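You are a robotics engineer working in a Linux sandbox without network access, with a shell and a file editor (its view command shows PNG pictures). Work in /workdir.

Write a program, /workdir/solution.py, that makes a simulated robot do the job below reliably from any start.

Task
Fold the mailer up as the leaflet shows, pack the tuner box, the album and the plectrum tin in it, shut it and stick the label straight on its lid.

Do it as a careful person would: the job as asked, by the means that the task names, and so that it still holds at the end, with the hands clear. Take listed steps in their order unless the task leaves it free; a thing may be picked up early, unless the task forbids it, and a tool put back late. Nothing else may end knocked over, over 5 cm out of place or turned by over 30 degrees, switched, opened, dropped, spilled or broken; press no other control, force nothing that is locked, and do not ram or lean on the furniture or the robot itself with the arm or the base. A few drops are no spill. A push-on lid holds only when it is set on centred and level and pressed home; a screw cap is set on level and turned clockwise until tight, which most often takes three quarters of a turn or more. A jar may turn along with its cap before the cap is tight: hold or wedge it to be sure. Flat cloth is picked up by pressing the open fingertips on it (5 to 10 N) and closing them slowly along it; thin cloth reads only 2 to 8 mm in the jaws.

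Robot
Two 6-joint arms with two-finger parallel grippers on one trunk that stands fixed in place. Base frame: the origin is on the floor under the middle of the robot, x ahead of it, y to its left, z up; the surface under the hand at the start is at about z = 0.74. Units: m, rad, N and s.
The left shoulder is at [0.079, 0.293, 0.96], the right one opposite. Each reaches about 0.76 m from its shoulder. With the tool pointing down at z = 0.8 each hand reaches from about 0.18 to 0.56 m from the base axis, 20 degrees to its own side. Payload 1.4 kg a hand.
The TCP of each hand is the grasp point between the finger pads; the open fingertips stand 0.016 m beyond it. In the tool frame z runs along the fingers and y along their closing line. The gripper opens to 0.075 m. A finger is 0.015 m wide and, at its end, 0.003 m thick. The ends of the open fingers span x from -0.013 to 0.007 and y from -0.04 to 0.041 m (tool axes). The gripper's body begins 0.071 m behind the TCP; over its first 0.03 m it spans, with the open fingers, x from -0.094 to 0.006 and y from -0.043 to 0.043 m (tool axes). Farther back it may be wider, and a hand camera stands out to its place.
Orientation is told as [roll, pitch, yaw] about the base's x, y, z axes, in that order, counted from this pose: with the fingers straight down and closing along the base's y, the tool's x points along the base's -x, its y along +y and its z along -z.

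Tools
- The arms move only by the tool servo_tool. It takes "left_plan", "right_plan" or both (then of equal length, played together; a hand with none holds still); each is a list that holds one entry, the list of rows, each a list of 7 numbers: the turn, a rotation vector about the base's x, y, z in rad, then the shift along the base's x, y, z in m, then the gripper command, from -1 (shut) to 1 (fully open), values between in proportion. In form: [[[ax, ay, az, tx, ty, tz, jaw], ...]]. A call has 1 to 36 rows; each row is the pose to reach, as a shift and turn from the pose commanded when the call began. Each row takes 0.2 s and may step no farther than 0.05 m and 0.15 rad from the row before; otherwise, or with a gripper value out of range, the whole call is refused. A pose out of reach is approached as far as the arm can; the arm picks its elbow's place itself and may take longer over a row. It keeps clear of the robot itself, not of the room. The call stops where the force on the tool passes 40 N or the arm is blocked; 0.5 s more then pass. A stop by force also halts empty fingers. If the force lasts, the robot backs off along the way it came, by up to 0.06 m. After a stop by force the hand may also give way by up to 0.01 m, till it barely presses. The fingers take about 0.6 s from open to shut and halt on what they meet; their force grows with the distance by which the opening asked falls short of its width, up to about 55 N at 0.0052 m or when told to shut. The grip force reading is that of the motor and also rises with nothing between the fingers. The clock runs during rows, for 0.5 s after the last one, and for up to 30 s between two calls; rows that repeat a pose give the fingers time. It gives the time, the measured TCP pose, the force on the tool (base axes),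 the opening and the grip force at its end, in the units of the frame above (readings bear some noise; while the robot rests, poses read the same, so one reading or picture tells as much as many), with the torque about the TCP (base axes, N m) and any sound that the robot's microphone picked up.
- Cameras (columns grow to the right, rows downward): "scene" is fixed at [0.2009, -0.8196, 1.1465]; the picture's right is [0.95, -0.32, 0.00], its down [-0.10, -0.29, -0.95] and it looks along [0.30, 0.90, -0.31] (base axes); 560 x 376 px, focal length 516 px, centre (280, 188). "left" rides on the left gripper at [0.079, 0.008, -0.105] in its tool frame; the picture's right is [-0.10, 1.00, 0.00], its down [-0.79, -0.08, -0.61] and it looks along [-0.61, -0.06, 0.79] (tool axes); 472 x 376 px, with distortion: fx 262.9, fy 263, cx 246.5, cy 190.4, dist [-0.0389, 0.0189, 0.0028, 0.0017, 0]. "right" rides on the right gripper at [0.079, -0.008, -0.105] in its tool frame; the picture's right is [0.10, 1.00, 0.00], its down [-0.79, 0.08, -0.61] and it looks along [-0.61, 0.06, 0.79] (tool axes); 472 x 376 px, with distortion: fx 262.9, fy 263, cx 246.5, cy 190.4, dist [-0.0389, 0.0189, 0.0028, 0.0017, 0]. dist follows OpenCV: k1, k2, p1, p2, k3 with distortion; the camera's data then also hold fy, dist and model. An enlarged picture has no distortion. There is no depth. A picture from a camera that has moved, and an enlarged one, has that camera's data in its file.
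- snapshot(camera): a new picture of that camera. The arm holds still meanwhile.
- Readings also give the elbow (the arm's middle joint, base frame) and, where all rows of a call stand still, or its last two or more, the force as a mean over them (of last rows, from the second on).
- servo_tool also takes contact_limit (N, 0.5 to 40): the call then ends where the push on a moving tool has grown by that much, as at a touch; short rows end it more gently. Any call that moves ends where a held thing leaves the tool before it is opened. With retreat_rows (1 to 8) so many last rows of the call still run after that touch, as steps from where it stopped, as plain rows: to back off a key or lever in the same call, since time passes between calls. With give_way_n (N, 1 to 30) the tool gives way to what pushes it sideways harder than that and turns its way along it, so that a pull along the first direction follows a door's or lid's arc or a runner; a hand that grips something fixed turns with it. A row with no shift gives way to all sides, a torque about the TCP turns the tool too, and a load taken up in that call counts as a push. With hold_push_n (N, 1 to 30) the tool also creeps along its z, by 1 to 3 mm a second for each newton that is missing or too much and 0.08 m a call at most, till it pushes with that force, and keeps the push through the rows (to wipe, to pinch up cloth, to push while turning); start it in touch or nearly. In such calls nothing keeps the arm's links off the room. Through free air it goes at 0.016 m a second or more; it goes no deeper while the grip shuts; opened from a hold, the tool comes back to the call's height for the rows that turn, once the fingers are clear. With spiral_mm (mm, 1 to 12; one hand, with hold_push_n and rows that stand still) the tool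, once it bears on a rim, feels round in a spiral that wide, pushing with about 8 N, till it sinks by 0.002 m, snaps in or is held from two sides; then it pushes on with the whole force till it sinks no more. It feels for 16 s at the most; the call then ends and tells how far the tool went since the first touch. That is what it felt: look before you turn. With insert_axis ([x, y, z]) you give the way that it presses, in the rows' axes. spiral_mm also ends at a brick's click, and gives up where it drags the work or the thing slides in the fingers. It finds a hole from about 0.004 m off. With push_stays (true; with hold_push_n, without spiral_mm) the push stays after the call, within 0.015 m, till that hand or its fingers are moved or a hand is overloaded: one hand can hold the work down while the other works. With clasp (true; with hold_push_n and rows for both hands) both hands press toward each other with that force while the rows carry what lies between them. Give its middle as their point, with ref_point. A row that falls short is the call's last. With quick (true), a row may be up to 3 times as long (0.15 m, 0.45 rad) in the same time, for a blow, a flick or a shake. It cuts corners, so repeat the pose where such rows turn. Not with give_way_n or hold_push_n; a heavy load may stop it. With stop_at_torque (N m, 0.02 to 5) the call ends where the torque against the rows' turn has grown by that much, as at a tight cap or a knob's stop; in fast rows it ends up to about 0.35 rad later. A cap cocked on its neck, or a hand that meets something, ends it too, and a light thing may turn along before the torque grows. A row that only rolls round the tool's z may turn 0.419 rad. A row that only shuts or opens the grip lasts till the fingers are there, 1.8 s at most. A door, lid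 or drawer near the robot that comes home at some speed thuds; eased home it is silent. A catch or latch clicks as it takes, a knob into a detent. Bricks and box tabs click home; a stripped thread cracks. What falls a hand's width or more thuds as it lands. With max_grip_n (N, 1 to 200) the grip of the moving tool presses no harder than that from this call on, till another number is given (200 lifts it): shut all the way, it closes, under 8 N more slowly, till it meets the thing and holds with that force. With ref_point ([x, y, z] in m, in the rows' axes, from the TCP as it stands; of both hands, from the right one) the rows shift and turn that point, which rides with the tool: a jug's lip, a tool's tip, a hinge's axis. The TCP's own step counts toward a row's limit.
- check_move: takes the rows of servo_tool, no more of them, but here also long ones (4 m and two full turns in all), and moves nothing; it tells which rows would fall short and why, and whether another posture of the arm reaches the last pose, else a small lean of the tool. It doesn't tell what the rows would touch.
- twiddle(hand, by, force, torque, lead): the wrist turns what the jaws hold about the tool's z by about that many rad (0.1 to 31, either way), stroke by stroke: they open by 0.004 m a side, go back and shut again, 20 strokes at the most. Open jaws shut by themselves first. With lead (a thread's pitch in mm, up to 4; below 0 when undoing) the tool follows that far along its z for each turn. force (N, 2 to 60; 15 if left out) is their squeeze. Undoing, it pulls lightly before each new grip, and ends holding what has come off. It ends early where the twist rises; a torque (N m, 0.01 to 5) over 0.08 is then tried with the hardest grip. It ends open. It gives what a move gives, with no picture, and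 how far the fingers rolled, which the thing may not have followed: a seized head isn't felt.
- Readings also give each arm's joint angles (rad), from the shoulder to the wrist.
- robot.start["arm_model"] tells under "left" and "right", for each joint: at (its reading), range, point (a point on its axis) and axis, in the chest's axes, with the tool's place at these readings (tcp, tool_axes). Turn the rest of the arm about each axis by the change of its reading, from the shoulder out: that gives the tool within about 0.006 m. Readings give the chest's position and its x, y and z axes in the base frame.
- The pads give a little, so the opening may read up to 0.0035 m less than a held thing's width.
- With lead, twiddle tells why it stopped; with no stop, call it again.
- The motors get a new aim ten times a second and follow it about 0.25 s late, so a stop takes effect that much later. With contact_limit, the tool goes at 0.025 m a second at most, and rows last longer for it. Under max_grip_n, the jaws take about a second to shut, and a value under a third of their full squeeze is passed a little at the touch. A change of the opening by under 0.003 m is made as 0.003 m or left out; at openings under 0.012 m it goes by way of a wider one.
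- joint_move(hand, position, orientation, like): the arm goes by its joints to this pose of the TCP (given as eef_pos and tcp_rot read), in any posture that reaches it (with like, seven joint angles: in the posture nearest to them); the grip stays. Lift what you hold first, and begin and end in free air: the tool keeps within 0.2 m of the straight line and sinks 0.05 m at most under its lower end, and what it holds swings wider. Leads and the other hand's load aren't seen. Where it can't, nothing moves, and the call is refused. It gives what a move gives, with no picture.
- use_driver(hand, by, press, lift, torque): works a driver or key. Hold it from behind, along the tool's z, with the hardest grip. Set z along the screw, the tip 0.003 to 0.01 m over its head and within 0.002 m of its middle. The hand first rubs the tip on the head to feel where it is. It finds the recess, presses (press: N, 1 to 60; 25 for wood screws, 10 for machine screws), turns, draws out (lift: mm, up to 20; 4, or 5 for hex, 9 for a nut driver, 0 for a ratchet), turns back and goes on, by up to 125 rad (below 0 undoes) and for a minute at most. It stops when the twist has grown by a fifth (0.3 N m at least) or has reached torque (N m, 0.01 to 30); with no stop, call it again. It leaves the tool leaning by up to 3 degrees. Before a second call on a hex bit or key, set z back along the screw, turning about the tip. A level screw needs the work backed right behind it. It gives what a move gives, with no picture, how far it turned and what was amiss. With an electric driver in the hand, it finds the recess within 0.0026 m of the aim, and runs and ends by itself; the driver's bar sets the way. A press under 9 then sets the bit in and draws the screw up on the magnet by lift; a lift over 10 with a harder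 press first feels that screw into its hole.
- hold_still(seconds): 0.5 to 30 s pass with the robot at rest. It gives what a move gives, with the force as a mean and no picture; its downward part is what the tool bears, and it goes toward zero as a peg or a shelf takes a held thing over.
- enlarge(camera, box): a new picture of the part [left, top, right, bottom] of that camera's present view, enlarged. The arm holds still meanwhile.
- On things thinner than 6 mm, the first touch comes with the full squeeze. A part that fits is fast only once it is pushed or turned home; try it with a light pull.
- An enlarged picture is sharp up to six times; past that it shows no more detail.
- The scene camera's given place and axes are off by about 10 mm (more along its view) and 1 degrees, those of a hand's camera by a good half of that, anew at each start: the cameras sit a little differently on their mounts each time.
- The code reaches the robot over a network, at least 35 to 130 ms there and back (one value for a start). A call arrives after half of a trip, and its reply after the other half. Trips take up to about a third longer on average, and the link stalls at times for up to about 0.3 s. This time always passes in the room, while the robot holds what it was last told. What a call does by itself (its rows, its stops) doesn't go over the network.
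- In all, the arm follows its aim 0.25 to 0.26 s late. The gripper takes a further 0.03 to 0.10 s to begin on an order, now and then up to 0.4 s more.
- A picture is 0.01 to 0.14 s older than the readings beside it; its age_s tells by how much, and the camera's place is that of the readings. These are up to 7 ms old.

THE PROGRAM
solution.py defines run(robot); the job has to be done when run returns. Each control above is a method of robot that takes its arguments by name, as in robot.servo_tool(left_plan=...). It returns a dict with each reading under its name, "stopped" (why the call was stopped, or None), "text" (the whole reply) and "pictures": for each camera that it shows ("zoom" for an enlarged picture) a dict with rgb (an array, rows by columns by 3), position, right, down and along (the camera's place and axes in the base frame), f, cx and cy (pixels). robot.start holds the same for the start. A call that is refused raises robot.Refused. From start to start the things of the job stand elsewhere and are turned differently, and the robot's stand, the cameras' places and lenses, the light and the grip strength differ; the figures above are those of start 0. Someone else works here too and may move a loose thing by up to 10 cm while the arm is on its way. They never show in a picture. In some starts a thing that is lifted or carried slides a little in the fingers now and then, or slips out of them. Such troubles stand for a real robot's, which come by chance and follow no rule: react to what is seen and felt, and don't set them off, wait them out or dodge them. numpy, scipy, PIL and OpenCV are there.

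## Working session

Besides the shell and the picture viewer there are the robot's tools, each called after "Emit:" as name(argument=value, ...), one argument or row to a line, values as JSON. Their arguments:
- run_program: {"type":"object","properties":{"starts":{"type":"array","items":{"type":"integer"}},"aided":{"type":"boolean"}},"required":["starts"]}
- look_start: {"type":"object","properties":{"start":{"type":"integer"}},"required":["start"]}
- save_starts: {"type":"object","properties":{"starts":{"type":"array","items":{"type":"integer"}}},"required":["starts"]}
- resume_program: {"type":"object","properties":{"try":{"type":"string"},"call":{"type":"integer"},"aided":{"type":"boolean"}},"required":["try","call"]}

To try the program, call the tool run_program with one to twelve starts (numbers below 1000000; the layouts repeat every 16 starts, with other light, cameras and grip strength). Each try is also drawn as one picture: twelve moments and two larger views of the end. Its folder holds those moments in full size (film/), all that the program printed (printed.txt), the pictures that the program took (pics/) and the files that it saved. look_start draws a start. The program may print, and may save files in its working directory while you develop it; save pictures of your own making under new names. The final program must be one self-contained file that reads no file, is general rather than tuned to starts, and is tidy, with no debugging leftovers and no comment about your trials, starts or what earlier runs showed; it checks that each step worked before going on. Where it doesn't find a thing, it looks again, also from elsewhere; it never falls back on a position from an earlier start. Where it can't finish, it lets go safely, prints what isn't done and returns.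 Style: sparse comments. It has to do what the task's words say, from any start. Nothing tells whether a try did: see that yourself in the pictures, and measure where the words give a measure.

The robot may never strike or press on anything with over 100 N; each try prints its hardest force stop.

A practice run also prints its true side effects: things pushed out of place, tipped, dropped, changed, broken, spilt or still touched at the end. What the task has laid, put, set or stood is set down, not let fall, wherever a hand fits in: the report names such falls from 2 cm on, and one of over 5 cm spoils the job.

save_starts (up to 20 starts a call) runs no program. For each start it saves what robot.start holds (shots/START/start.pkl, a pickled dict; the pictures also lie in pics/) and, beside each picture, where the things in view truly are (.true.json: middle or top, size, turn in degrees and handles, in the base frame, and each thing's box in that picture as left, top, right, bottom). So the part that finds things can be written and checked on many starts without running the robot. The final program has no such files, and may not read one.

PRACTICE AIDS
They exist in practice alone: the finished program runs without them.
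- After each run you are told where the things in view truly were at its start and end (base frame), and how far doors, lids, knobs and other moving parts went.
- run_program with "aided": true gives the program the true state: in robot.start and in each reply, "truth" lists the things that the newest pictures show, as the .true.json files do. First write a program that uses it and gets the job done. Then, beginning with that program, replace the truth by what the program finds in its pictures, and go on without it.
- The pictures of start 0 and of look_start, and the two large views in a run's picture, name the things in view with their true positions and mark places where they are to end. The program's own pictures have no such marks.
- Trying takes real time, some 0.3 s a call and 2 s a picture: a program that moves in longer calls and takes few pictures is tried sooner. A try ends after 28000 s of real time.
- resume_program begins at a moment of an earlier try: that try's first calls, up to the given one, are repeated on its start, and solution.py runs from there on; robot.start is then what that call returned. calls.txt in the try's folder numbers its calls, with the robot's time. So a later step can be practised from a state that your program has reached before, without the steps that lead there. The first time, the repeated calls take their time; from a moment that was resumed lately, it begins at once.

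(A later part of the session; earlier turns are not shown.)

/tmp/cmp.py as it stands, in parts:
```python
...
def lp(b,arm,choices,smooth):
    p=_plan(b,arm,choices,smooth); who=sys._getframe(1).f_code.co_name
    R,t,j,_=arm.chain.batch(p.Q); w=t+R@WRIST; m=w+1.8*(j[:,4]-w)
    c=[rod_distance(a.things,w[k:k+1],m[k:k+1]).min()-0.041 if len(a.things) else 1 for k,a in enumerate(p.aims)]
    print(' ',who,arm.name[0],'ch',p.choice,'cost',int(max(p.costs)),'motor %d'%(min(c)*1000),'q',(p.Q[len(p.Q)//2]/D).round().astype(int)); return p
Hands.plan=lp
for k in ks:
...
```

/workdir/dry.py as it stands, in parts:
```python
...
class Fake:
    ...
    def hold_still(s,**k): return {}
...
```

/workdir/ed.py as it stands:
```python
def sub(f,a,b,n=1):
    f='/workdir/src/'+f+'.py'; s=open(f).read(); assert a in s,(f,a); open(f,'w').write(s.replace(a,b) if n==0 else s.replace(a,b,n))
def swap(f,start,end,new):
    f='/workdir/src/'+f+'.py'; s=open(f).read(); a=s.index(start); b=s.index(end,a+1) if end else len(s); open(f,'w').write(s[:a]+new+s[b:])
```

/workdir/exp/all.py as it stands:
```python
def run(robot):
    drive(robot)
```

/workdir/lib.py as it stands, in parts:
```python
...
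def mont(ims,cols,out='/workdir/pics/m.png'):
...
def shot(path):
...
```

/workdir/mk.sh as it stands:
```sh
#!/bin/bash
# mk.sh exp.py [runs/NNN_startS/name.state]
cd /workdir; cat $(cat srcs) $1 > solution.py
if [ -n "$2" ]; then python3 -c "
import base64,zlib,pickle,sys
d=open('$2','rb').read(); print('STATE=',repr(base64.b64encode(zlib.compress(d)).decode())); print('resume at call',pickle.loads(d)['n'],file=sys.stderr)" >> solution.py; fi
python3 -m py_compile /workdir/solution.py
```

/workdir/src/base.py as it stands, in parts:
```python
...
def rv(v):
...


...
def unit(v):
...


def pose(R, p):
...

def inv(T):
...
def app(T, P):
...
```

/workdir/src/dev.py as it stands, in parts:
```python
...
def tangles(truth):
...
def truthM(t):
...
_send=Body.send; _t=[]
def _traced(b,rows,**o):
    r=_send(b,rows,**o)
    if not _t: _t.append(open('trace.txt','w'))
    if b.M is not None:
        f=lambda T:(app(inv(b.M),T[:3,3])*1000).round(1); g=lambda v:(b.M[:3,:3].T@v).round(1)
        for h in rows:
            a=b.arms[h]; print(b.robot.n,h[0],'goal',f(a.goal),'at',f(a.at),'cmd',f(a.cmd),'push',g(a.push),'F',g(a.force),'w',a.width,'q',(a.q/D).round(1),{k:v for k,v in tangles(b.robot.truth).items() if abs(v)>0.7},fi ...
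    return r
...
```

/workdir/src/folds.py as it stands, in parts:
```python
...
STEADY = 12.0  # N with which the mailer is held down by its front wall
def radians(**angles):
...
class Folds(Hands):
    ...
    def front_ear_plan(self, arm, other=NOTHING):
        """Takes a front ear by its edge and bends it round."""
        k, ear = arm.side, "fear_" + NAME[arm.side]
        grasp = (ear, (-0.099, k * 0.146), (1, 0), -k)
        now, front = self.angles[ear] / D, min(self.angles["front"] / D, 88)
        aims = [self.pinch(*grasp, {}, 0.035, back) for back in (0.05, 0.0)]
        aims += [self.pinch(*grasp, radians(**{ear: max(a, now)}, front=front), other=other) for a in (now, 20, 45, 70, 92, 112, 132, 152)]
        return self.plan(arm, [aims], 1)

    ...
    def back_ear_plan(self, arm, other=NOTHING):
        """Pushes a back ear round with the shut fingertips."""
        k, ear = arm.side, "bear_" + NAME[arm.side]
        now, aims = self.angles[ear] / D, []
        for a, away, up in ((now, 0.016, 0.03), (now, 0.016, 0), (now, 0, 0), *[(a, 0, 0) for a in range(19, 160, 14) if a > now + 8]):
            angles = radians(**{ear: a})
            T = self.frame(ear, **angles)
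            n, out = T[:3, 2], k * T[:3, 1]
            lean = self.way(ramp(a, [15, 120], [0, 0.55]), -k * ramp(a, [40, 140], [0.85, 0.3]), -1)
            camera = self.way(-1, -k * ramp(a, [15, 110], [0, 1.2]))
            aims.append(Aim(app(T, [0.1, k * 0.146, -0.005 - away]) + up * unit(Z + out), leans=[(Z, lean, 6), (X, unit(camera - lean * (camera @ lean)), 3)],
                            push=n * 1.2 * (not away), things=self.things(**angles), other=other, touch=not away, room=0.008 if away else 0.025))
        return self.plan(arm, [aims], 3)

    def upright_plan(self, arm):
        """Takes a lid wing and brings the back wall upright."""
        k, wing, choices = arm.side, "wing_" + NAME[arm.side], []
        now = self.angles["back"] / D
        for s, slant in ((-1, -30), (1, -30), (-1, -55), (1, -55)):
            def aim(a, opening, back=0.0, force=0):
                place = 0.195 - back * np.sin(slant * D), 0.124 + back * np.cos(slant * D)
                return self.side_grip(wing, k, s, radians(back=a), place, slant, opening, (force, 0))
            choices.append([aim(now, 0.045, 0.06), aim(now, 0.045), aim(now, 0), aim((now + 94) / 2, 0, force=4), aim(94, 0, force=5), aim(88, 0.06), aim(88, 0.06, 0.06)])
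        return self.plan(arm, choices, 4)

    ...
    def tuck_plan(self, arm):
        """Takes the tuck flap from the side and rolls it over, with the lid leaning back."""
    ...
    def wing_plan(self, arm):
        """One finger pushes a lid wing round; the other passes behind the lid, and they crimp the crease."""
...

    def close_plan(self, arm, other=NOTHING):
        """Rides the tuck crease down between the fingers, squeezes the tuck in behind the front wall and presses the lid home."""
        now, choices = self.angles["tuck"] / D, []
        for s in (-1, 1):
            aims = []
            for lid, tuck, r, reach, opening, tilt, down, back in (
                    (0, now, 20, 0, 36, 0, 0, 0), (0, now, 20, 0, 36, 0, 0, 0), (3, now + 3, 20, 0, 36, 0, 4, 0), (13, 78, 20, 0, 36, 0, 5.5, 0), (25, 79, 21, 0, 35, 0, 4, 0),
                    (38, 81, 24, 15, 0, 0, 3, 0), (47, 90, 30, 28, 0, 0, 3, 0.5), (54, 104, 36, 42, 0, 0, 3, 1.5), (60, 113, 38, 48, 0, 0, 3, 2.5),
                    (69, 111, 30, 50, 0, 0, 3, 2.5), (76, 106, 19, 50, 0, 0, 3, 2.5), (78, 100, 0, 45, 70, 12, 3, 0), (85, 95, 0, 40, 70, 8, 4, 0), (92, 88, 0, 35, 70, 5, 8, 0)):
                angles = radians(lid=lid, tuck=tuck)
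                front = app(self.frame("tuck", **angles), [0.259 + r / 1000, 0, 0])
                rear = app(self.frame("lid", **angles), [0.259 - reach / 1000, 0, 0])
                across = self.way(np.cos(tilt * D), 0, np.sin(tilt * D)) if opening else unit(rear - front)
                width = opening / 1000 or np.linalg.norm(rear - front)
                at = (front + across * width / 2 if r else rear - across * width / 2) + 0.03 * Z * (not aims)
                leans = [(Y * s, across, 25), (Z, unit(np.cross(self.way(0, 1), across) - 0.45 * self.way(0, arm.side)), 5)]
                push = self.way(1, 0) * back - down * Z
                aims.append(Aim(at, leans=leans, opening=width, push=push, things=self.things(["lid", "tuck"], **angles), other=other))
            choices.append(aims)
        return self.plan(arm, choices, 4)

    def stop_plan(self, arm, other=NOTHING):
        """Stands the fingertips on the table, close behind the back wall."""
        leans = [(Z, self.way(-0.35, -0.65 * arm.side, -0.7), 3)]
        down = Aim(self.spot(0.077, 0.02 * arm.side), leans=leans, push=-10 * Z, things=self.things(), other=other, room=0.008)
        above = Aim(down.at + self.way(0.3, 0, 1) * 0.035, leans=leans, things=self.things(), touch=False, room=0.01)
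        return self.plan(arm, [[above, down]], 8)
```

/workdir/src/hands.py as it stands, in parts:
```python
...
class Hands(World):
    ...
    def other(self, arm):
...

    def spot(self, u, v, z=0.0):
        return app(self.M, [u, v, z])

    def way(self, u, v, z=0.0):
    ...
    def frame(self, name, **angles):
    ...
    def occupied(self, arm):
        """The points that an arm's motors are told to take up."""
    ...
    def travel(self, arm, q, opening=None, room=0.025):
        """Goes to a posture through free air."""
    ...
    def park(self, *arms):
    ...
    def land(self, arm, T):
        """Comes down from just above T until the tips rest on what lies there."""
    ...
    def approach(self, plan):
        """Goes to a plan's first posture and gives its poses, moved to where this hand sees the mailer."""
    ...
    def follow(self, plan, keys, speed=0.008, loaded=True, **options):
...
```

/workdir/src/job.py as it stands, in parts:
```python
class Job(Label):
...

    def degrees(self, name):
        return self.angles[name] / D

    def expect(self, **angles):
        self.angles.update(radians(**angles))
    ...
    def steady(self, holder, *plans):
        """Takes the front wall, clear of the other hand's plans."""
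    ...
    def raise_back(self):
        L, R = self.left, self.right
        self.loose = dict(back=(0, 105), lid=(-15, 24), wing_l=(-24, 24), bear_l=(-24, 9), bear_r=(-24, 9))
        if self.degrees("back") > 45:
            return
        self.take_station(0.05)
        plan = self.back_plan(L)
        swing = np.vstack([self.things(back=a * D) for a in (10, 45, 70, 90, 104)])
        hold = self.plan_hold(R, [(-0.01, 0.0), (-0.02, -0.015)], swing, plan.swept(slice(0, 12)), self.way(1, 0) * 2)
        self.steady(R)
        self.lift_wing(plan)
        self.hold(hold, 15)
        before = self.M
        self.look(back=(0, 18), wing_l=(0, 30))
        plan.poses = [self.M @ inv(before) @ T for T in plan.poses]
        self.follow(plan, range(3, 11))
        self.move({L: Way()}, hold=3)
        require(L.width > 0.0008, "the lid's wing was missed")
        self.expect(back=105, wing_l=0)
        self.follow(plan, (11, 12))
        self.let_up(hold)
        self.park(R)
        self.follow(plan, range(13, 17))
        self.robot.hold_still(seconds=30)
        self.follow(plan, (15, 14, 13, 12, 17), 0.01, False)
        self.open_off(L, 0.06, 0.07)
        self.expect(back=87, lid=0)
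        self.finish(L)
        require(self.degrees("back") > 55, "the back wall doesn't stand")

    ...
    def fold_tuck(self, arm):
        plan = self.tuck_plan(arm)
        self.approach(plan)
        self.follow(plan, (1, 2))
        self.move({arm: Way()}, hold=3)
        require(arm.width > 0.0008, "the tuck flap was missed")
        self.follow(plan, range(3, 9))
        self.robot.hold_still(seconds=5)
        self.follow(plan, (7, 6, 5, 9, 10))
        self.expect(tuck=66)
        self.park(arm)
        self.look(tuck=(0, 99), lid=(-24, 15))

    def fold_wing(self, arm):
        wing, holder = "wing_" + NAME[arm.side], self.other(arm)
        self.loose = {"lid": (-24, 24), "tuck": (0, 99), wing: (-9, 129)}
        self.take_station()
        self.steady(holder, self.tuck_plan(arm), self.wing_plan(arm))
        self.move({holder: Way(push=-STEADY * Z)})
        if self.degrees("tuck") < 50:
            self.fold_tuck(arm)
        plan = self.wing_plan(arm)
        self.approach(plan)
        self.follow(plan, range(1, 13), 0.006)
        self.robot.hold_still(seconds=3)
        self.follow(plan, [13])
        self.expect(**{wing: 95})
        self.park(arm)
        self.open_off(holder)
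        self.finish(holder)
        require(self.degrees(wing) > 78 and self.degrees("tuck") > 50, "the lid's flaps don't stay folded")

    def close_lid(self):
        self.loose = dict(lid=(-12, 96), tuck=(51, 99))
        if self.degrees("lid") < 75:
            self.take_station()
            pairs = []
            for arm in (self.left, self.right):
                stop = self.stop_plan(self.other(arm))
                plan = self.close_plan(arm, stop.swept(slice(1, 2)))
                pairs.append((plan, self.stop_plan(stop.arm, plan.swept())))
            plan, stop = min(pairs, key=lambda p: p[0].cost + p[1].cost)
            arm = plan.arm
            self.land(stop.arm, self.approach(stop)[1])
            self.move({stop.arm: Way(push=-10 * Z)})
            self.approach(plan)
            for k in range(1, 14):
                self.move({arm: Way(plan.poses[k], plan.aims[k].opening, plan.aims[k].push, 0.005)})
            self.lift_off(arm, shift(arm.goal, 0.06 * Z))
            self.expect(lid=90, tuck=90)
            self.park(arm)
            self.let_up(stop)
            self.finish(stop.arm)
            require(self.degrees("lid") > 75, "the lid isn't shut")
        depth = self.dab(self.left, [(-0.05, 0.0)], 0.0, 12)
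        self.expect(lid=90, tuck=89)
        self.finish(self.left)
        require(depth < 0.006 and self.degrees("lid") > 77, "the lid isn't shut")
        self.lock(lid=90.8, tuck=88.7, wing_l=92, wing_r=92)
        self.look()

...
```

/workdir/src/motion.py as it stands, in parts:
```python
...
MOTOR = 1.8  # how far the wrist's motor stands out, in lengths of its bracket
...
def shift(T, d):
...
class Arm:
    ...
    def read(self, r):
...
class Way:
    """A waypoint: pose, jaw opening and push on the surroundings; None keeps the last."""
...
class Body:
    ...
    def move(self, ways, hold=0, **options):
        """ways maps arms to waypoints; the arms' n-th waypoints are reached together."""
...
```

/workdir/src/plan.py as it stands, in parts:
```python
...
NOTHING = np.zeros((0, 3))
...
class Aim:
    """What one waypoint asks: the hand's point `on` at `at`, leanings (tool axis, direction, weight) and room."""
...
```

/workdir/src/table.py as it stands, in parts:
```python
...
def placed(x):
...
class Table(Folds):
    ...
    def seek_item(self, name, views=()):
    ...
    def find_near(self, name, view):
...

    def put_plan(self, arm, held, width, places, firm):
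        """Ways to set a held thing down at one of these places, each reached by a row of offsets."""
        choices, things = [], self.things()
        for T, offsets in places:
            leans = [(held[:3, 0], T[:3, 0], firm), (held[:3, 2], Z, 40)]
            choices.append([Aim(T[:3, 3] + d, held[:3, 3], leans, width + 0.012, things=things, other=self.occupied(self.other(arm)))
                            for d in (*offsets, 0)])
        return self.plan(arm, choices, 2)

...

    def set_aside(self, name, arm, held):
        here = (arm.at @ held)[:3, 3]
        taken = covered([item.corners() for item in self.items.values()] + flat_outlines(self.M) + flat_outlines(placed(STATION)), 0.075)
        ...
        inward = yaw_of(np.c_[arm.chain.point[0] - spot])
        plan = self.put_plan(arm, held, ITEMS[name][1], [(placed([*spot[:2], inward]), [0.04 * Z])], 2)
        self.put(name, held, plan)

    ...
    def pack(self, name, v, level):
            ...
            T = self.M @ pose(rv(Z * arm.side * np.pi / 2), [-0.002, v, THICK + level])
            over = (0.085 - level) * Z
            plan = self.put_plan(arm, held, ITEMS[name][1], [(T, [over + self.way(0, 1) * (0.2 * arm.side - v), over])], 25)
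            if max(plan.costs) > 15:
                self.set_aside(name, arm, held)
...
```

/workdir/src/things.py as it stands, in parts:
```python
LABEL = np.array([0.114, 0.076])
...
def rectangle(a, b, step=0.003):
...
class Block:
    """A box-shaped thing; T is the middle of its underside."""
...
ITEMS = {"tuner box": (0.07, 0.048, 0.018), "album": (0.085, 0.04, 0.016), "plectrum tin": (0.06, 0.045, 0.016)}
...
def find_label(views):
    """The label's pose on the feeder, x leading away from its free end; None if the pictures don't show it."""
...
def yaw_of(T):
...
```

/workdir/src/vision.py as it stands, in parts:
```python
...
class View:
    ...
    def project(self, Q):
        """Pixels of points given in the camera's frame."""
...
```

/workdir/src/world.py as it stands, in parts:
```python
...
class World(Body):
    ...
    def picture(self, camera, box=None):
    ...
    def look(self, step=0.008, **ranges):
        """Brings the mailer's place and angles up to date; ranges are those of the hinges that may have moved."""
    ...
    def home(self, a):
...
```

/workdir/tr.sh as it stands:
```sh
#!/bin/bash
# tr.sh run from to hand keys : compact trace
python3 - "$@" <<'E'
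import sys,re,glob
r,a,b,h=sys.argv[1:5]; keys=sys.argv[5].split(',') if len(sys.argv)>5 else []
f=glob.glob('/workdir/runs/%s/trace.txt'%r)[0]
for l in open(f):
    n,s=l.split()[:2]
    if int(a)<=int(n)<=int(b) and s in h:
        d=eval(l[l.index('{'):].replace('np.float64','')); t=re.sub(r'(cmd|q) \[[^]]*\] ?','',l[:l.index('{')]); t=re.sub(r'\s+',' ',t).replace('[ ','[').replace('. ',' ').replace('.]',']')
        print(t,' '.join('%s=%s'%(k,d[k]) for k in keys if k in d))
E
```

```bash
cd /workdir && python3 - <<'E'
exec(open('ed.py').read())
swap('folds','    def close_plan(','    def stop_plan(','''    def cage_plan(self, arm, keys, other):
        """Fingers from above astride the tuck's crease, one on the tuck and one on the lid.

        A key is (lid and tuck angles, each tip's mm from the crease, opening in mm or 0 for both to touch, tilt, N down, N back)."""
        choices = []
        for s in (-1, 1):
            aims = []
            for lid, tuck, r, reach, opening, tilt, down, back in keys[:1] + keys:
                angles = radians(lid=lid, tuck=tuck)
                front = app(self.frame("tuck", **angles), [0.259 + r / 1000, 0, 0])
                rear = app(self.frame("lid", **angles), [0.259 - reach / 1000, 0, 0])
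                across = self.way(np.cos(tilt * D), 0, np.sin(tilt * D)) if opening else unit(rear - front)
                width = opening / 1000 or np.linalg.norm(rear - front)
                at = (front + across * width / 2 if r else rear - across * width / 2) + 0.03 * Z * (not aims)
                leans = [(Y * s, across, 25), (Z, unit(np.cross(self.way(0, 1), across) - 0.45 * self.way(0, arm.side)), 5)]
                push = self.way(1, 0) * back - down * Z
                aims.append(Aim(at, leans=leans, opening=width, push=push, things=self.things(["lid", "tuck"], **angles), other=other))
            choices.append(aims)
        return self.plan(arm, choices, 4)

    def crimp_plan(self, arm, now, other=NOTHING):
        """Presses the tuck down along the lid and squeezes their crease."""
        return self.cage_plan(arm, [(0, now, 24, 0, 40, 0, 0, 0), (2, max(now, 86), 24, 0, 38, 0, 3, 0), (3, 105, 27, 0, 36, 0, 4, 0), (2, 122, 30, 0, 32, 0, 4, 0),
                                    (0, 138, 31, 0, 26, 0, 2, 0), (0, 155, 32, 0, 18, 0, 0, 0), (0, 100, 38, 0, 52, 0, 0, 0), (0, 45, 48, 0, 52, 0, 0, 0)], other)

    def close_plan(self, arm, other=NOTHING):
        """Rides the tuck's crease down, squeezes the tuck in behind the front wall and presses the lid home."""
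        now = self.degrees("tuck")
        return self.cage_plan(arm, [
            (0, now, 20, 0, 36, 0, 0, 0), (3, now + 3, 20, 0, 36, 0, 3, 0), (13, 90, 20, 0, 34, 0, 4.5, 0), (25, 90, 21, 0, 32, 0, 3.5, 0),
            (38, 92, 26, 17, 0, 0, 3, 0), (47, 104, 34, 32, 0, 0, 3, 0.5), (54, 115, 41, 44, 0, 0, 3, 1), (61, 118, 42, 50, 0, 0, 3, 1.5),
            (69, 115, 32, 50, 0, 0, 3, 1.5), (76, 108, 20, 50, 0, 0, 3, 1.5), (78, 100, 0, 45, 70, 12, 3, 0), (85, 95, 0, 40, 70, 8, 4, 0), (92, 88, 0, 35, 70, 5, 8, 0)], other)

''')
swap('folds','    def stop_plan(',None,'''    def stop_plan(self, arm, other=NOTHING):
        """Stands the fingertips on the table and slides them up to the back wall."""
        leans = [(Z, self.way(-0.35, -0.65 * arm.side, -0.7), 3)]
        down, near = [Aim(self.spot(u, 0.01 * arm.side), leans=leans, push=-10 * Z, things=self.things(), other=other, room=0.008) for u in (0.082, 0.072)]
        above = Aim(down.at + self.way(0.3, 0, 1) * 0.035, leans=leans, things=self.things(), touch=False, room=0.01)
        return self.plan(arm, [[above, down, near]], 8)
''')
sub('job','''    def degrees(self, name):
        return self.angles[name] / D

''','')
sub('hands','''    def spot(self''','''    def degrees(self, name):
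        return self.angles[name] / D

    def spot(self''')
sub('folds','self.angles[ear] / D, min(self.angles["front"] / D, 88)','self.degrees(ear), min(self.degrees("front"), 88)')
sub('folds','self.angles[ear] / D, []','self.degrees(ear), []')
sub('folds','self.angles["back"] / D','self.degrees("back")')
sub('job','''        self.expect(tuck=66)
        self.park(arm)
        self.look(tuck=(0, 99), lid=(-24, 15))
''','''        self.expect(tuck=66)
        self.park(arm)
        self.look(tuck=(0, 99), lid=(-24, 15))

    def crimp_tuck(self, arm):
        plan = self.crimp_plan(arm, self.degrees("tuck"), self.occupied(self.other(arm)))
        self.approach(plan)
        self.follow(plan, range(1, 7), 0.005)
        self.robot.hold_still(seconds=3)
        self.follow(plan, (7, 8))
        self.expect(tuck=86)
        self.park(arm)
        self.look(tuck=(48, 111), lid=(-15, 15))
''')
sub('job','''        self.steady(holder, self.tuck_plan(arm), self.wing_plan(arm))
        self.move({holder: Way(push=-STEADY * Z)})
        if self.degrees("tuck") < 50:
            self.fold_tuck(arm)
''','''        self.steady(holder, self.wing_plan(arm), *[self.tuck_plan(arm), self.crimp_plan(arm, 66)] * bool(self.degrees("tuck") < 73))
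        self.move({holder: Way(push=-STEADY * Z)})
        if self.degrees("tuck") < 50:
            self.fold_tuck(arm)
        if self.degrees("tuck") < 73:
            self.crimp_tuck(arm)
''')
sub('job','''self.loose = {"lid": (-24, 24), "tuck": (0, 99), wing: (-9, 129)}''','''self.loose = {"lid": (-24, 24), "tuck": (0, 111), wing: (-9, 129)}''')
sub('job','''            self.land(stop.arm, self.approach(stop)[1])
            self.move({stop.arm: Way(push=-10 * Z)})
''','''            self.back_up(stop)
''')
sub('job','''    def close_lid(self):
        self.loose = dict(lid=(-12, 96), tuck=(51, 99))''','''    def back_up(self, plan):
        """Sets the fingertips against the foot of the back wall, so that the mailer can't slide away."""
        arm, u = plan.arm, self.way(1, 0)
        _, down, near = self.approach(plan)
        self.land(arm, down)
        self.move({arm: Way(push=-2 * Z - 1.5 * u)})
        for _ in range(4):
            short = (near - arm.at)[:3, 3] @ u
            if short < -0.001:
                self.move({arm: Way(shift(arm.goal, short * u), speed=0.003)})
        self.move({arm: Way(push=-10 * Z - 2.5 * u)})

    def close_lid(self):
        self.loose = dict(lid=(-12, 96), tuck=(51, 111))''')
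sub('job','[(-0.01, 0.0), (-0.02, -0.015)]','[(-0.01, 0.0), (-0.02, -0.015), (-0.028, -0.005)]')
# packing
swap('table','    def put_plan(','    def set_aside(','''    def put_plan(self, arm, held, width, T, offsets, firm, up=Z):
        """How to set a held thing down at T, by way of a row of offsets."""
        leans, things = [(held[:3, 0], T[:3, 0], firm), (held[:3, 2], up, 40)], self.things()
        aims = [Aim(T[:3, 3] + d, held[:3, 3], leans, width + 0.01, things=things, other=self.occupied(self.other(arm))) for d in (*offsets, 0)]
        return self.plan(arm, [aims], 2)

    def put(self, name, held, plan):
        """Carries an item along a plan, sets it down and sees where it lies."""
        arm, width = plan.arm, ITEMS[name][1]
        for leg in (lambda: self.move({arm: Way(shift(arm.goal, 0.04 * Z), speed=0.015)}),
                    lambda: self.travel(arm, plan.Q[0], 0.0, 0.035),
                    lambda: self.move({arm: [Way(T, speed=0.02) for T in plan.poses[:2]]}),
                    lambda: self.move({arm: [Way(T, speed=0.008) for T in (*plan.poses[1:-1], shift(plan.poses[-1], 0.012 * Z))]})):
            last = Block(arm.at @ held, ITEMS[name])
            leg()
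            if arm.width < width - 0.008:
                self.carrier, self.items[name] = None, last
                self.move({arm: Way(shift(arm.goal, 0.03 * Z), width + 0.01)}, max_grip_n=200)
                return self.seek_item(name)
        self.land(arm, plan.poses[-1])
        self.move({arm: Way(opening=width + 0.01)}, hold=2, max_grip_n=200)
        T = plan.poses[-1] @ held
        self.carrier, self.items[name] = None, Block(pose(rv(Z * yaw_of(T)), T[:3, 3]), ITEMS[name])
        self.move({arm: [Way(T, speed=0.012) for T in plan.poses[-2:0:-1]]})
        self.items[name] = self.find_near(name, self.picture(arm.name)) or self.items[name]

''')
sub('table','[(placed([*spot[:2], inward]), [0.04 * Z])], 2)','placed([*spot[:2], inward]), [0.05 * Z, 0.04 * Z], 2)')
sub('table','''            over = (0.085 - level) * Z
            plan = self.put_plan(arm, held, ITEMS[name][1], [(T, [over + self.way(0, 1) * (0.2 * arm.side - v), over])], 25)
            if max(plan.costs) > 15:''','''            over, low = [(z - level) * Z - ahead * self.way(1, 0) for z, ahead in ((0.085, 0.015), (0.05, 0.012))]
            # The hand leans away from the upright lid, which its wrist would meet.
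            plan = self.put_plan(arm, held, ITEMS[name][1], T, [over + self.way(0, 1) * (0.2 * arm.side - v), over, low], 25, self.way(-0.12, 0, 1))
            if max(plan.costs) > 25:''')
sub('dev',''',{k:v for k,v in tangles(b.robot.truth).items() if abs(v)>0.7},file''',''',{k:v for k,v in tangles(b.robot.truth).items() if abs(v)>0.7}|boxpos(b),file''')
sub('dev','''def _traced(''','''def boxpos(b):
    for t in b.robot.truth or []:
        if t['name']=='mailer' and hasattr(b,'G'):
            E=inv(b.M)@b.G@truthM(b.robot.truth); return {'box':[round(float(x),1) for x in (*E[:2,3]*1000,yaw_of(E)/D,t.get('tilt',0))]}
    return {}
def _traced(''')
E
cat >> /tmp/cmp.py <<'E'
E
sed -i 's/^Hands.plan=lp/Hands.plan=lp\nTable.find_near=lambda b,n,v:b.items[n]\nWorld.picture=lambda b,*a:None\n_ft=Table.fetch\ndef ft(b,n):\n    b.fake_width=ITEMS[n][1]; return _ft(b,n)\nTable.fetch=ft/; s/int(max(p.costs))/np.round(p.costs).astype(int) if max(p.costs)>5 else 0/' /tmp/cmp.py
(python3 /tmp/cmp.py 1.8 078_start3 4,10,11,12 > /tmp/a.txt &  python3 /tmp/cmp.py 1.8 078_start11 10,11,12,13,15 > /tmp/b.txt; wait); cat /tmp/a.txt /tmp/b.txt | sed 's/  */ /g'
```

```text
4 raise the back wall
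 back_plan l ch 0 cost [ 0 8 0 0 2 2 1 3 3 1 2 12 0 0 3 13 34 6] motor 64 q [ 9 17 133 2 31 -75]
 plan_hold r ch 0 cost [ 0 33] motor 6 q [ 53 36 115 5 105 -1]
 steady_plan r ch 1 cost 0 motor 124 q [ 49 22 123 20 82 -33]
10 pack the tuner box
 grip_plan l ch 0 cost 0 motor 180 q [-14 32 118 14 90 -1]
 put_plan l ch 0 cost [ 0 0 0 33] motor 2 q [ 53 32 103 28 85 -41]
 put_plan l ch 0 cost 0 motor 180 q [-14 27 116 22 90 0]
 grip_plan l ch 1 cost 0 motor 181 q [-14 32 118 14 90 0]
 put_plan l ch 0 cost [ 0 0 0 33] motor 2 q [ 53 32 103 28 85 -41]
 put_plan l ch 0 cost 0 motor 180 q [-14 27 116 22 90 0]
 grip_plan l ch 1 cost 0 motor 181 q [-14 32 118 14 90 0]
 put_plan l ch 0 cost [ 0 0 0 33] motor 2 q [ 53 32 103 28 85 -41]
 put_plan l ch 0 cost 0 motor 180 q [-14 27 116 22 90 0]
 grip_plan l ch 1 cost 0 motor 181 q [-14 32 118 14 90 0]
 put_plan l ch 0 cost [ 0 0 0 33] motor 2 q [ 53 32 103 28 85 -41]
 put_plan l ch 0 cost 0 motor 180 q [-14 27 116 22 90 0]
 grip_plan l ch 1 cost 0 motor 181 q [-14 32 118 14 90 0]
 put_plan l ch 0 cost [ 0 0 0 33] motor 2 q [ 53 32 103 28 85 -41]
 put_plan l ch 0 cost 0 motor 180 q [-14 27 116 22 90 0]
 failed the tuner box is not packed
11 pack the album
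 grip_plan l ch 1 cost 0 motor 134 q [ 5 65 55 60 71 -89]
 put_plan l ch 0 cost 0 motor 13 q [ 52 31 106 24 83 -41]
12 pack the plectrum tin
 grip_plan l ch 1 cost 0 motor 148 q [ -5 13 150 27 76 -112]
 put_plan l ch 0 cost [ 0 0 1 30] motor 3 q [ 43 23 118 25 81 -49]
 put_plan l ch 0 cost 0 motor 231 q [-23 11 138 21 76 -43]
 grip_plan l ch 1 cost 0 motor 216 q [-20 20 138 14 81 -42]
 put_plan l ch 0 cost [ 0 0 0 25] motor 4 q [ 45 25 115 29 85 -48]
10 pack the tuner box
 grip_plan l ch 0 cost 0 motor 128 q [ -1 55 74 53 109 94]
 put_plan l ch 0 cost [ 0 0 0 32] motor 2 q [ 50 30 107 23 83 -41]
 put_plan l ch 0 cost 0 motor 146 q [-7 40 94 27 91 0]
 grip_plan l ch 1 cost 0 motor 148 q [-7 46 93 24 90 0]
 put_plan l ch 0 cost [ 0 0 0 30] motor 3 q [ 50 32 105 26 84 -41]
 put_plan l ch 0 cost 0 motor 146 q [-7 41 91 30 90 0]
 grip_plan l ch 1 cost 0 motor 148 q [-7 46 93 24 90 0]
 put_plan l ch 0 cost [ 0 0 0 30] motor 3 q [ 50 32 105 26 84 -41]
 put_plan l ch 0 cost 0 motor 146 q [-7 41 91 30 90 0]
 grip_plan l ch 1 cost 0 motor 148 q [-7 46 93 24 90 0]
 put_plan l ch 0 cost [ 0 0 0 30] motor 3 q [ 50 32 105 26 84 -41]
 put_plan l ch 0 cost 0 motor 146 q [-7 41 91 30 90 0]
 grip_plan l ch 1 cost 0 motor 148 q [-7 46 93 24 90 0]
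 put_plan l ch 0 cost [ 0 0 0 30] motor 3 q [ 50 32 105 26 84 -41]
 put_plan l ch 0 cost 0 motor 146 q [-7 41 91 30 90 0]
 failed the tuner box is not packed
11 pack the album
 grip_plan l ch 0 cost 0 motor 214 q [-19 53 79 31 87 -8]
 put_plan l ch 0 cost 0 motor 13 q [ 50 31 105 26 84 -41]
12 pack the plectrum tin
 grip_plan l ch 0 cost 0 motor 196 q [-19 20 139 13 95 24]
 put_plan l ch 0 cost [ 0 0 0 25] motor 4 q [ 44 25 115 28 89 -47]
 put_plan l ch 0 cost 0 motor 187 q [-17 14 134 23 92 4]
 grip_plan l ch 1 cost 0 motor 191 q [-18 23 134 16 91 4]
 put_plan l ch 0 cost [ 0 0 0 25] motor 4 q [ 44 26 113 31 90 -46]
13 fold the tuck flap and the left wing
 steady_plan r ch 1 cost 0 motor 57 q [ 50 27 116 23 80 -36]
 wing_plan l ch 1 cost 0 motor 82 q [ 3 41 101 42 35 88]
 tuck_plan l ch 0 cost [0 0 0 0 0 0 0 2 5 0 0] motor 89 q [ 11 18 146 -59 20 -83]
 cage_plan l ch 0 cost 0 motor 91 q [ 27 30 85 56 69 114]
 steady_plan r ch 0 cost [9 7 7 1] motor 57 q [ 39 19 140 -12 62 -38]
 tuck_plan l ch 0 cost [0 0 0 0 0 0 0 2 5 0 0] motor 89 q [ 11 18 146 -59 20 -83]
 cage_plan l ch 0 cost 0 motor 91 q [ 27 30 85 56 69 114]
 wing_plan l ch 1 cost 0 motor 75 q [ 3 41 101 42 35 88]
15 shut the lid
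 stop_plan r ch 0 cost 0 motor 61 q [ 23 72 55 52 41 -18]
 cage_plan l ch 1 cost 0 motor 129 q [ 50 14 119 19 87 -47]
 stop_plan r ch 0 cost 0 motor 61 q [ 23 72 55 52 41 -18]
 stop_plan l ch 0 cost [0 1 5] motor 55 q [ 20 73 54 57 36 -31]
 cage_plan r ch 0 cost 0 motor 129 q [ 54 19 112 21 93 -37]
 stop_plan l ch 0 cost 0 motor 55 q [ 21 72 54 56 40 -25]
 dab_plan l ch 0 cost 0 motor 150 q [47 33 98 42 86 0]
```

```bash
cd /workdir && python3 - <<'E'
exec(open('ed.py').read())
sub('table','if max(plan.costs) > 25:','if max(plan.costs[:-1]) > 15 or plan.costs[-1] > 90:')
E
ls -l --time-style=full-iso runs/079_start3/{solution.py,log.txt} runs/080_start3/{solution.py,log.txt} runs/081_start3/{solution.py,log.txt} | cut -c30-; ./mk.sh exp/all.py runs/078_start11/s13.state
```

```text
11 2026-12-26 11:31:32.925141482 +0000 runs/079_start3/log.txt
58 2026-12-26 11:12:29.877642293 +0000 runs/079_start3/solution.py
36 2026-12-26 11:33:42.663752681 +0000 runs/080_start3/log.txt
14 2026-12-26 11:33:22.420492755 +0000 runs/080_start3/solution.py
74 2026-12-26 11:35:02.919511585 +0000 runs/081_start3/log.txt
24 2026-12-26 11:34:38.126967153 +0000 runs/081_start3/solution.pyresume at call 526
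```

Emit:
resume_program(
  try="078_start11",
  call=526,
  aided=true,
)

```text
start 11: the program ran to its end; ended at 1581 s after 251 calls; force stops 2, the hardest at 40 N; side effects: none; picture: runs/082_start11/film.png
truly, at the start (base frame, m): mailer middle [0.451, 0.023, 0.741], turned -124.0 degrees; tuner box middle [0.515, 0.325, 0.749], turned -86.0 degrees; mailer inside top [0.454, 0.021, 0.743], turned -124.0 degrees; album middle [0.69, 0.208, 0.748], turned -127.0 degrees; plectrum tin middle [0.363, 0.254, 0.748], turned 112.0 degrees; label middle [0.523, -0.302, 0.815], turned -99.0 degrees; mailer right wall top middle [0.352, -0.121, 0.741], turned to 0.0 degrees (shut 90.0, open 0.0); mailer right outer wall middle [0.372, -0.092, 0.741], turned to 0.0 degrees (shut 90.0, open 0.0); mailer right inner wall middle [0.333, -0.15, 0.741], turned to 0.0 degrees (shut 90.0, open 0.0); mailer right front ear middle [0.295, -0.034, 0.741], turned to -0.0 degrees (shut 90.0, open 0.0); mailer right back ear middle [0.455, -0.143, 0.741], turned to 0.0 degrees (shut 90.0, open 0.0); mailer left front ear middle [0.447, 0.189, 0.741], turned to -0.0 degrees (shut 90.0, open 0.0); mailer front wall middle [0.37, 0.078, 0.741], turned to 0.0 degrees (shut 90.0, open 0.0); mailer back wall middle [0.532, -0.032, 0.741], turned to -0.0 degrees (shut 90.0, open 0.0); mailer right lid wing middle [0.545, -0.187, 0.741], turned to 0.0 degrees (shut 90.0, open 0.0); mailer left outer wall middle [0.53, 0.139, 0.741], turned to 0.0 degrees (shut 90.0, open 0.0)
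truly, at the end (base frame, m): label middle [0.523, -0.302, 0.815], turned -99.0 degrees; label feeder middle [0.549, -0.306, 0.777], turned -99.0 degrees; mailer right wall top middle [0.336, -0.087, 0.805], turned to 79.9 degrees (shut 90.0, open 0.0); mailer right outer wall middle [0.335, -0.09, 0.773], turned to 89.6 degrees (shut 90.0, open 0.0); mailer right inner wall middle [0.336, -0.083, 0.775], turned to 99.3 degrees (shut 90.0, open 0.0); mailer back wall middle [0.407, 0.014, 0.773], turned to 91.2 degrees (shut 90.0, open 0.0); mailer lid middle [0.342, 0.018, 0.802], turned to 90.8 degrees (shut 90.0, open 0.0); mailer tuck flap middle [0.278, 0.022, 0.772], turned to 88.8 degrees (shut 90.0, open 0.0); mailer front wall middle [0.275, 0.022, 0.773], turned to 89.2 degrees (shut 90.0, open 0.0); mailer left wall top middle [0.348, 0.123, 0.805], turned to 80.0 degrees (shut 90.0, open 0.0); mailer left lid wing middle [0.347, 0.114, 0.779], turned to 92.6 degrees (shut 90.0, open 0.0); mailer left outer wall middle [0.348, 0.126, 0.773], turned to 89.6 degrees (shut 90.0, open 0.0); mailer left inner wall middle [0.347, 0.119, 0.775], turned to 99.3 degrees (shut 90.0, open 0.0)
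truly, parts that move: mailer right wall top turns from 90 (shut) to 0 (open) degrees: 0 at the start, 0 to 98.2 on the way, 79.9 at the end; mailer right outer wall turns from 90 (shut) to 0 (open) degrees: 0 at the start, 0 to 90.4 on the way, 89.6 at the end; mailer right inner wall turns from 90 (shut) to 0 (open) degrees: 0 at the start, 0 to 111 on the way, 99.3 at the end; mailer right front ear turns from 90 (shut) to 0 (open) degrees: -0 at the start, -16.1 to 150.1 on the way, 89.6 at the end; mailer right back ear turns from 90 (shut) to 0 (open) degrees: 0 at the start, -13.2 to 159 on the way, 89.6 at the end; mailer left front ear turns from 90 (shut) to 0 (open) degrees: -0 at the start, -16.1 to 141.3 on the way, 89.6 at the end; mailer front wall turns from 90 (shut) to 0 (open) degrees: 0 at the start, 0 to 143.5 on the way, 89.2 at the end; mailer back wall turns from 90 (shut) to 0 (open) degrees: -0 at the start, -0 to 147.3 on the way, 91.2 at the end
STOPPED at 16 stick the label on the label has moved
```

```bash
cd /workdir; cut -c1-170 runs/082_start11/log.txt | sed 's/  */ /g'; ./tr.sh 082_start11 548 572 l lid,tuck,box | sed 's/F \[[^]]*\]//' | cut -c1-170
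```

```text
 sight 530 r 0.54 [-1.3 -1.9 -0.2]
 look 540 3 share 0.48 moved [-6. 7.] 1.3 err [-1.4 -0.3] 0.4 
 look 544 3 share 0.54 moved [0. 1.] 0.1 err [-0.1 1. ] 0.2 
 look 550 3 share 0.67 moved [0. 0.] -0.3 err [0.3 1.5] -0.0 front 90/None(0.8)
 sight 554 r 0.48 [-3. -6.9 -3.4]
 look 567 3 share 0.44 moved [ 0. 14.] -0.6 err [ 0.1 -2.6] 0.2 
 sight 567 l 0.44 [ 2.6 13.5 0. ]
 look 576 3 share 0.60 moved [2. 2.] -0.9 err [0.2 1.3] 0.3 lid -1/-1.4(0.1) tuck 64/64.6(0.9)
 look 589 3 share 0.55 moved [-0. -2.] 0.3 err [-0. 0.1] 0.7 lid 2/1.6(0.1) tuck 83/82.6(0.8)
 look 606 3 share 0.60 moved [ -8. -14.] 3.1 err [-1.1 -1.8] -0.2 lid 0/-0.6(0.4) tuck 83/82.2(0.8) wing_l 94/92.9(0.7)
== 14 fold the tuck flap and the left wing | call 606 t 1298 | (0.349 0.014 -2) tuner [ -3 -36 12] -90/0 album [ -4 -31 29] 89/0 plect [-11 50 11] -89/0
 look 612 3 share 0.53 moved [ 0. -1.] -0.1 err [-0.9 -3.1] -0.4 
 sight 612 l 0.53 [ 0.3 -1.2 0. ]
 look 633 3 share 0.55 moved [-12. 4.] 2.0 err [-0. -2.9] 0.8 lid 0/-0.4(0.5) tuck 83/82.1(0.7) wing_r 97/92.7(0.7)
== 15 fold the right wing | call 633 t 1373 | (0.339 0.017 -1) tuner [ 0 -37 12] -90/0 album [ 0 -32 29] 89/0 plect [-8 49 11] -89/0
 sight 637 r 0.48 [-1.9 -1.4 -1. ]
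 look 644 3 share 0.51 moved [-7. 6.] -0.3 err [-0.2 0.2] 0.8 
 look 651 3 share 0.58 moved [-4. 2.] 0.2 err [-0.9 -2.9] 0.3 
 look 657 3 share 0.58 moved [3. 2.] 0.4 err [ 0.5 -0.1] 0.7 front 90/None(0.8)
 look 664 3 share 0.55 moved [0. 3.] 0.2 err [0.8 3. ] 0.9 
 sight 664 r 0.55 [0.4 3.3 0. ]
 look 701 3 share 0.62 moved [-16. -2.] 0.6 err [-1.4 -3.3] 0.0 lid 85/90.8(0.6) tuck 89/88.8(0.4)
 proud -3.26
 look 711 3 share 0.63 moved [-0. -1.] 0.0 err [-1.4 -2.8] -0.0 lid 85/90.8(0.6) tuck 89/88.8(0.3)
 look 714 3 share 0.58 moved [-0. 2.] -0.1 err [-1.5 -0.9] -0.1 
== 16 shut the lid | call 714 t 1496 | (0.342 0.018 -3) album [ 0 -32 29] 88/0 plect [-8 49 11] -89/0
 label 1.6730136 0.73
 label 1.6100854 0.5
 FAILED: the label has moved
 look 733 3 share 0.57 moved [-0. 0.] 0.1 err 
 label 1.699828 0.74
 label 1.6071091 0.5
 FAILED: the label has moved
 look 750 3 share 0.58 moved [-0. -0.] -0.0 err 
 label 1.7100699 0.74
 label 1.6050441 0.45
 FAILED: the label has moved
 look 766 3 share 0.57 moved [ 0. -0.] -0.1 err 
 label 1.6914631 0.7
 label 1.6057893 0.46
 FAILED: the label has moved
STOPPED at 16 stick the label on the label has moved
559 l goal [73.2 126.2 243.3] at [72.7 126.1 235.6] push [0 0 0]  w 0.0403  lid=-1.0 tuck=-1.3 box=[-0.0, 17.0, -0.8, 0.0]
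560 l goal [73.2 126.2 243.3] at [75.9 124.6 247 ] push [0 0 0]  w 0.0403  tuck=-1.3 box=[-0.0, 17.0, -0.8, 0.0]
561 l goal [73.2 126.2 243.3] at [71.6 125.8 242.9] push [0 0 0]  w 0.0403  lid=-1.0 tuck=-1.3 box=[-0.0, 17.0, -0.8, 0.0]
568 l goal [72.7 68 228.9] at [71.1 70.6 225.2] push [0 0 0]  w 0.0022  box=[-0.3, 2.6, -0.2, 0.0]
569 l goal [72.7 68 228.9] at [72.1 70.6 225.1] push [0 0 0]  w 0.0022  lid=-1.0 box=[-0.3, 2.6, -0.2, 0.0]
570 l goal [86.9 68.1 173.1] at [84.7 65.7 174.9] push [0 0 0]  w 0.0029  lid=-10.8 tuck=119.9 box=[4.0, -1.1, -3.2, 0.0]
572 l goal [33.8 126.2 217.2] at [34.5 125.7 219.6] push [0 0 0]  w 0.0241  lid=-1.4 tuck=64.6 box=[1.9, 0.7, -1.2, 0.0]
```

```bash
cd /workdir && ./tr.sh 082_start11 578 585 l lid,tuck,box | sed 's/F \[[^]]*\]//; s/push \[0 0 0\]//' | cut -c1-150;  ./tr.sh 082_start11 665 697 lr lid,tuck,box | sed 's/F \[[^]]*\]//; s/push \[0 0 0\]//' | cut -c1-150; ./tr.sh 082_start11 553 558 lr box | sed 's/F \[[^]]*\]//; s/push \[0 0 0\]//' | cut -c1-150; ls runs/082_start11/*.pkl | tail -22 | sed 's/.*shot//' | tr '\n' ' '
```

```text
578 l goal [67.3 -0 236 ] at [69.7 -0.6 235.7]   w 0.0398  lid=-1.4 tuck=64.6 box=[-0.2, -0.3, -0.3, 0.0]
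579 l goal [67.3 -0 236 ] at [71.1 -1 235.7]   w 0.0398  lid=-1.4 tuck=64.6 box=[-0.2, -0.3, -0.3, 0.0]
580 l goal [67.3 -0 236 ] at [69.1 -1 233.9]   w 0.0398  lid=-1.4 tuck=64.6 box=[-0.2, -0.3, -0.3, 0.0]
582 l goal [61.9 0.2 165.4] at [59.5 0.3 175.4]   w 0.0173  tuck=141.4 box=[-0.4, -1.7, -0.4, 0.0]
584 l goal [61.4 0.2 228.9] at [57.9 -0.7 224.8]   w 0.0524  lid=1.6 tuck=82.6 box=[-0.4, -1.7, -0.4, 0.0]
665 r goal [82 -10 9] at [82.4 -13.7 8.5]   w 0.0  box=[-0.7, -3.0, -0.9, 0.0]
666 r goal [82 -10 9] at [80.3 -12.4 6.6]   w 0.0  box=[-0.7, -3.0, -0.9, 0.0]
667 r goal [82 -10 9] at [80.1 -10.6 6.9]   w 0.0  box=[-0.7, -3.0, -0.9, 0.0]
668 r goal [82 -10 9] at [81.2 -9.5 9.8]   w 0.0  box=[-0.7, -3.0, -0.9, 0.0]
669 r goal [82 -10 -4] at [85.7 -8.6 3.9]   w 0.0  box=[-0.7, -3.0, -0.9, 0.0]
670 r goal [85.7 -8.6 3.9] at [84.2 -8.2 4.7] push [-1.5 0 -2 ]  w 0.0  box=[-0.7, -3.0, -0.9, 0.0]
671 r goal [73.5 -8.6 3.9] at [81.7 -10.3 4.7] push [-1.5 0 -2 ]  w 0.0  box=[-0.7, -3.0, -0.9, 0.0]
672 r goal [63.9 -8.5 3.9] at [75.4 -11.9 4.7] push [-1.5 0 -2 ]  w 0.0  box=[-0.7, -3.0, -0.9, 0.0]
673 r goal [60.5 -8.5 3.9] at [73.2 -12.4 4.6] push [-1.5 0 -2 ]  w 0.0  box=[-0.7, -3.0, -0.9, 0.0]
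674 r goal [59.3 -8.5 3.9] at [72.4 -12.3 4.6] push [-1.5 0 -2 ]  w 0.0  box=[-0.7, -3.0, -0.9, 0.0]
675 r goal [59.3 -8.5 3.9] at [74 -12.6 6.4] push [-2.5 0 -10 ]  w 0.0  box=[-0.7, -3.0, -0.9, 0.0]
676 l goal [66.4 -3.3 228.4] at [67.1 -3 225.2]   w 0.0361  tuck=82.1 box=[-0.7, -3.0, -0.9, 0.0]
677 l goal [66.4 -3.3 228.4] at [67.5 -5.1 228.6]   w 0.0361  tuck=82.1 box=[-0.7, -3.0, -0.9, 0.0]
678 l goal [66.4 -3.3 228.4] at [65.3 -1.1 224.6]   w 0.0361  tuck=82.1 box=[-0.7, -3.0, -0.9, 0.0]
680 l goal [66.4 0.1 198.5] at [67.1 2.3 198.7]   w 0.0362  tuck=85.4 box=[-0.5, -1.4, -0.4, 0.0]
681 l goal [59.3 0.1 196.3] at [57.5 2.4 192.8] push [0 0 -3]  w 0.0361  lid=4.2 tuck=98.2 box=[-0.5, -1.4, -0.4, 0.0]
682 l goal [36 0.1 188.1] at [35.2 2.1 184.7] push [0 0 -4.5]  w 0.0331  lid=12.6 tuck=107.9 box=[-0.5, -1.4, -0.4, 0.0]
683 l goal [9.4 0.1 175.1] at [18.8 2.2 175.8] push [0 0 -3.5]  w 0.0334  lid=13.9 tuck=108.1 box=[-1.5, -1.5, -0.4, 0.0]
684 l goal [-16.7 0.1 153.3] at [-12.5 1 154.2] push [0 0 -3]  w 0.0326  lid=33.4 tuck=104.9 box=[-1.5, -1.5, -0.4, 0.0]
685 l goal [-23.9 0.1 128.8] at [-24.5 1 131.3] push [0.5 0 -3 ]  w 0.0434  lid=44.1 tuck=105.6 box=[-1.5, -1.5, -0.4, 0.0]
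686 l goal [-23.9 0.1 109.2] at [-27.4 0.8 110.9] push [1 0 -3]  w 0.0466  lid=53.2 tuck=113.9 box=[-0.5, -1.4, -0.4, 0.0]
687 l goal [-25 0.1 95.7] at [-25.8 0.7 99.5] push [1.5 0 -3 ]  w 0.0498  lid=57.6 tuck=118.8 box=[-0.5, -1.4, -0.4, 0.0]
688 l goal [-29.8 0.1 87.6] at [-29.7 0.3 86 ] push [1.5 0 -3 ]  w 0.0493  lid=68.5 tuck=119.3 box=[-0.5, -1.4, -0.4, 0.0]
689 l goal [-34.2 0.1 81.4] at [-31.7 0.4 83.3] push [1.5 0 -3 ]  w 0.0494  lid=72.6 tuck=118.2 box=[-0.5, -1.4, -0.4, 0.0]
690 l goal [-49.5 0.1 77.1] at [-39 0.1 79.8] push [0 0 -3]  w 0.0698  lid=71.4 tuck=102.3 box=[-3.5, -0.6, 0.6, 0.0]
691 l goal [-56.7 0.1 69.8] at [-50.2 2.3 68 ] push [0 0 -4]  w 0.0698  lid=83.8 tuck=95.3 box=[-11.6, 0.9, 0.6, 0.0]
692 l goal [-62.5 0.1 60.5] at [-53.7 2.4 61.5] push [0 0 -8]  w 0.0697  lid=90.8 tuck=88.8 box=[-14.7, 1.7, 0.6, 0.0]
693 l goal [-62.5 0.1 60.5] at [-54.7 2.7 60.4]   w 0.0697  lid=90.8 tuck=88.8 box=[-14.7, 1.7, 0.6, 0.0]
694 l goal [-62.5 0.1 120.5] at [-59 2.4 120.8]   w 0.0696  lid=90.8 tuck=88.8 box=[-14.7, 1.7, 0.6, 0.0]
695 l goal [-84.7 208.8 380.6] at [-87.6 209.1 382.5]   w 0.0696  lid=90.8 tuck=88.8 box=[-14.7, 1.7, 0.6, 0.0]
696 r goal [59.6 -6.4 3.9] at [68.6 -5.9 3.9]   w 0.0  lid=90.8 tuck=88.8 box=[-14.7, 1.7, 0.6, 0.0]
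697 r goal [92.3 -7.6 33.5] at [98.2 -10.3 35.3]   w 0.0  lid=90.8 box=[-14.7, 1.7, 0.6, 0.0]
553 r goal [-66.6 -71 87.4] at [-65.2 -69 90.1]   w 0.0402  box=[-0.2, -1.5, 0.0, 0.0]
555 r goal [-66.9 -40.7 32.4] at [-70.4 -47.8 26.2]   w 0.0022  box=[-2.2, 4.8, -0.8, 1.0]
556 r goal [-66.9 -40.7 32.4] at [-70.3 -47.7 26.2]   w 0.0022  box=[-1.2, 4.9, -0.8, 1.0]
557 r goal [-66.8 -40.7 32.6] at [-65.7 -34.8 34.2]   w 0.0022  box=[1.9, 18.2, 0.2, 3.0]
558 r goal [-66.8 -40.7 32.6] at [-66.3 -38.1 27.2] push [0 0 -12]  w 0.0022  box=[-0.0, 17.0, -0.8, 0.0]
0735.pkl 0736.pkl 0741.pkl 0742.pkl 0743.pkl 0748.pkl 0749.pkl 0750.pkl 0752.pkl 0753.pkl 0757.pkl 0758.pkl 0759.pkl 0764.pkl 0765.pkl 0766.pkl 0768.pkl 0769.pkl 0774.pkl 0775.pkl 0776.pkl 0777.pkl 
```

```bash
cd /workdir && cat > /tmp/h.py <<'E'
exec(open('/workdir/lib.py').read())
vs=[]
for n in (768,769,774,775,776):
    b,v=shot('/workdir/runs/082_start11/shot%04d.pkl'%n); vs.append(v); print(n,v.arm and v.arm.name)
t=[x for x in v.truth if x['name']=='label'] or [x for x in vs[0].truth if x['name']=='label']; print(b.G@np.r_[t[0]['centre'],1],t[0]['yaw'],yaw_of(b.G)/D)
ims=[]
for group in (vs[:2],vs[2:]):
    L=find_label(group); print(L[:3,3],yaw_of(L)/D)
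    for v in group:
        im=v.rgb[:,:,::-1].copy(); im[v.blocked>0]//=2
        px=v.project(app(inv(v.T),app(L,np.c_[rectangle(*LABEL),np.zeros(len(rectangle(*LABEL)))])))
        for p in px: cv2.circle(im,tuple(np.round(p).astype(int).tolist()),1,(0,0,255),-1)
        ims.append(im)
for v in vs:
    L=find_label([v]); print('single',None if L is None else (L[:3,3],yaw_of(L)/D))
mont(ims,3,'/tmp/m.png')
E
python3 /tmp/h.py
```

```text
768 right
769 None
774 None
775 right
776 left
[ 0.53 -0.3   0.81  1.  ] -99.0 -0.12574958739002734
     label 1.6914631 0.7
[ 0.54 -0.31  0.82] -8.722808339002123
     label 1.6057893 0.46
[ 0.53 -0.3   0.81] -7.968452302237581
     label 1.7037723 0.91
single (array([ 0.54, -0.31,  0.82]), np.float64(-8.605158487778247))
     label 1.5021536 0.89
single (array([ 0.53, -0.31,  0.82]), np.float64(-8.231228853805955))
     label 1.708606 0.9
single (array([ 0.53, -0.3 ,  0.82]), np.float64(-8.301012182110892))
     label 1.5403522 0.91
single (array([ 0.53, -0.31,  0.82]), np.float64(-8.600598022784707))
     label 1.7064402 0.93
single (array([ 0.53, -0.29,  0.81]), np.float64(-7.663098344667105))
```

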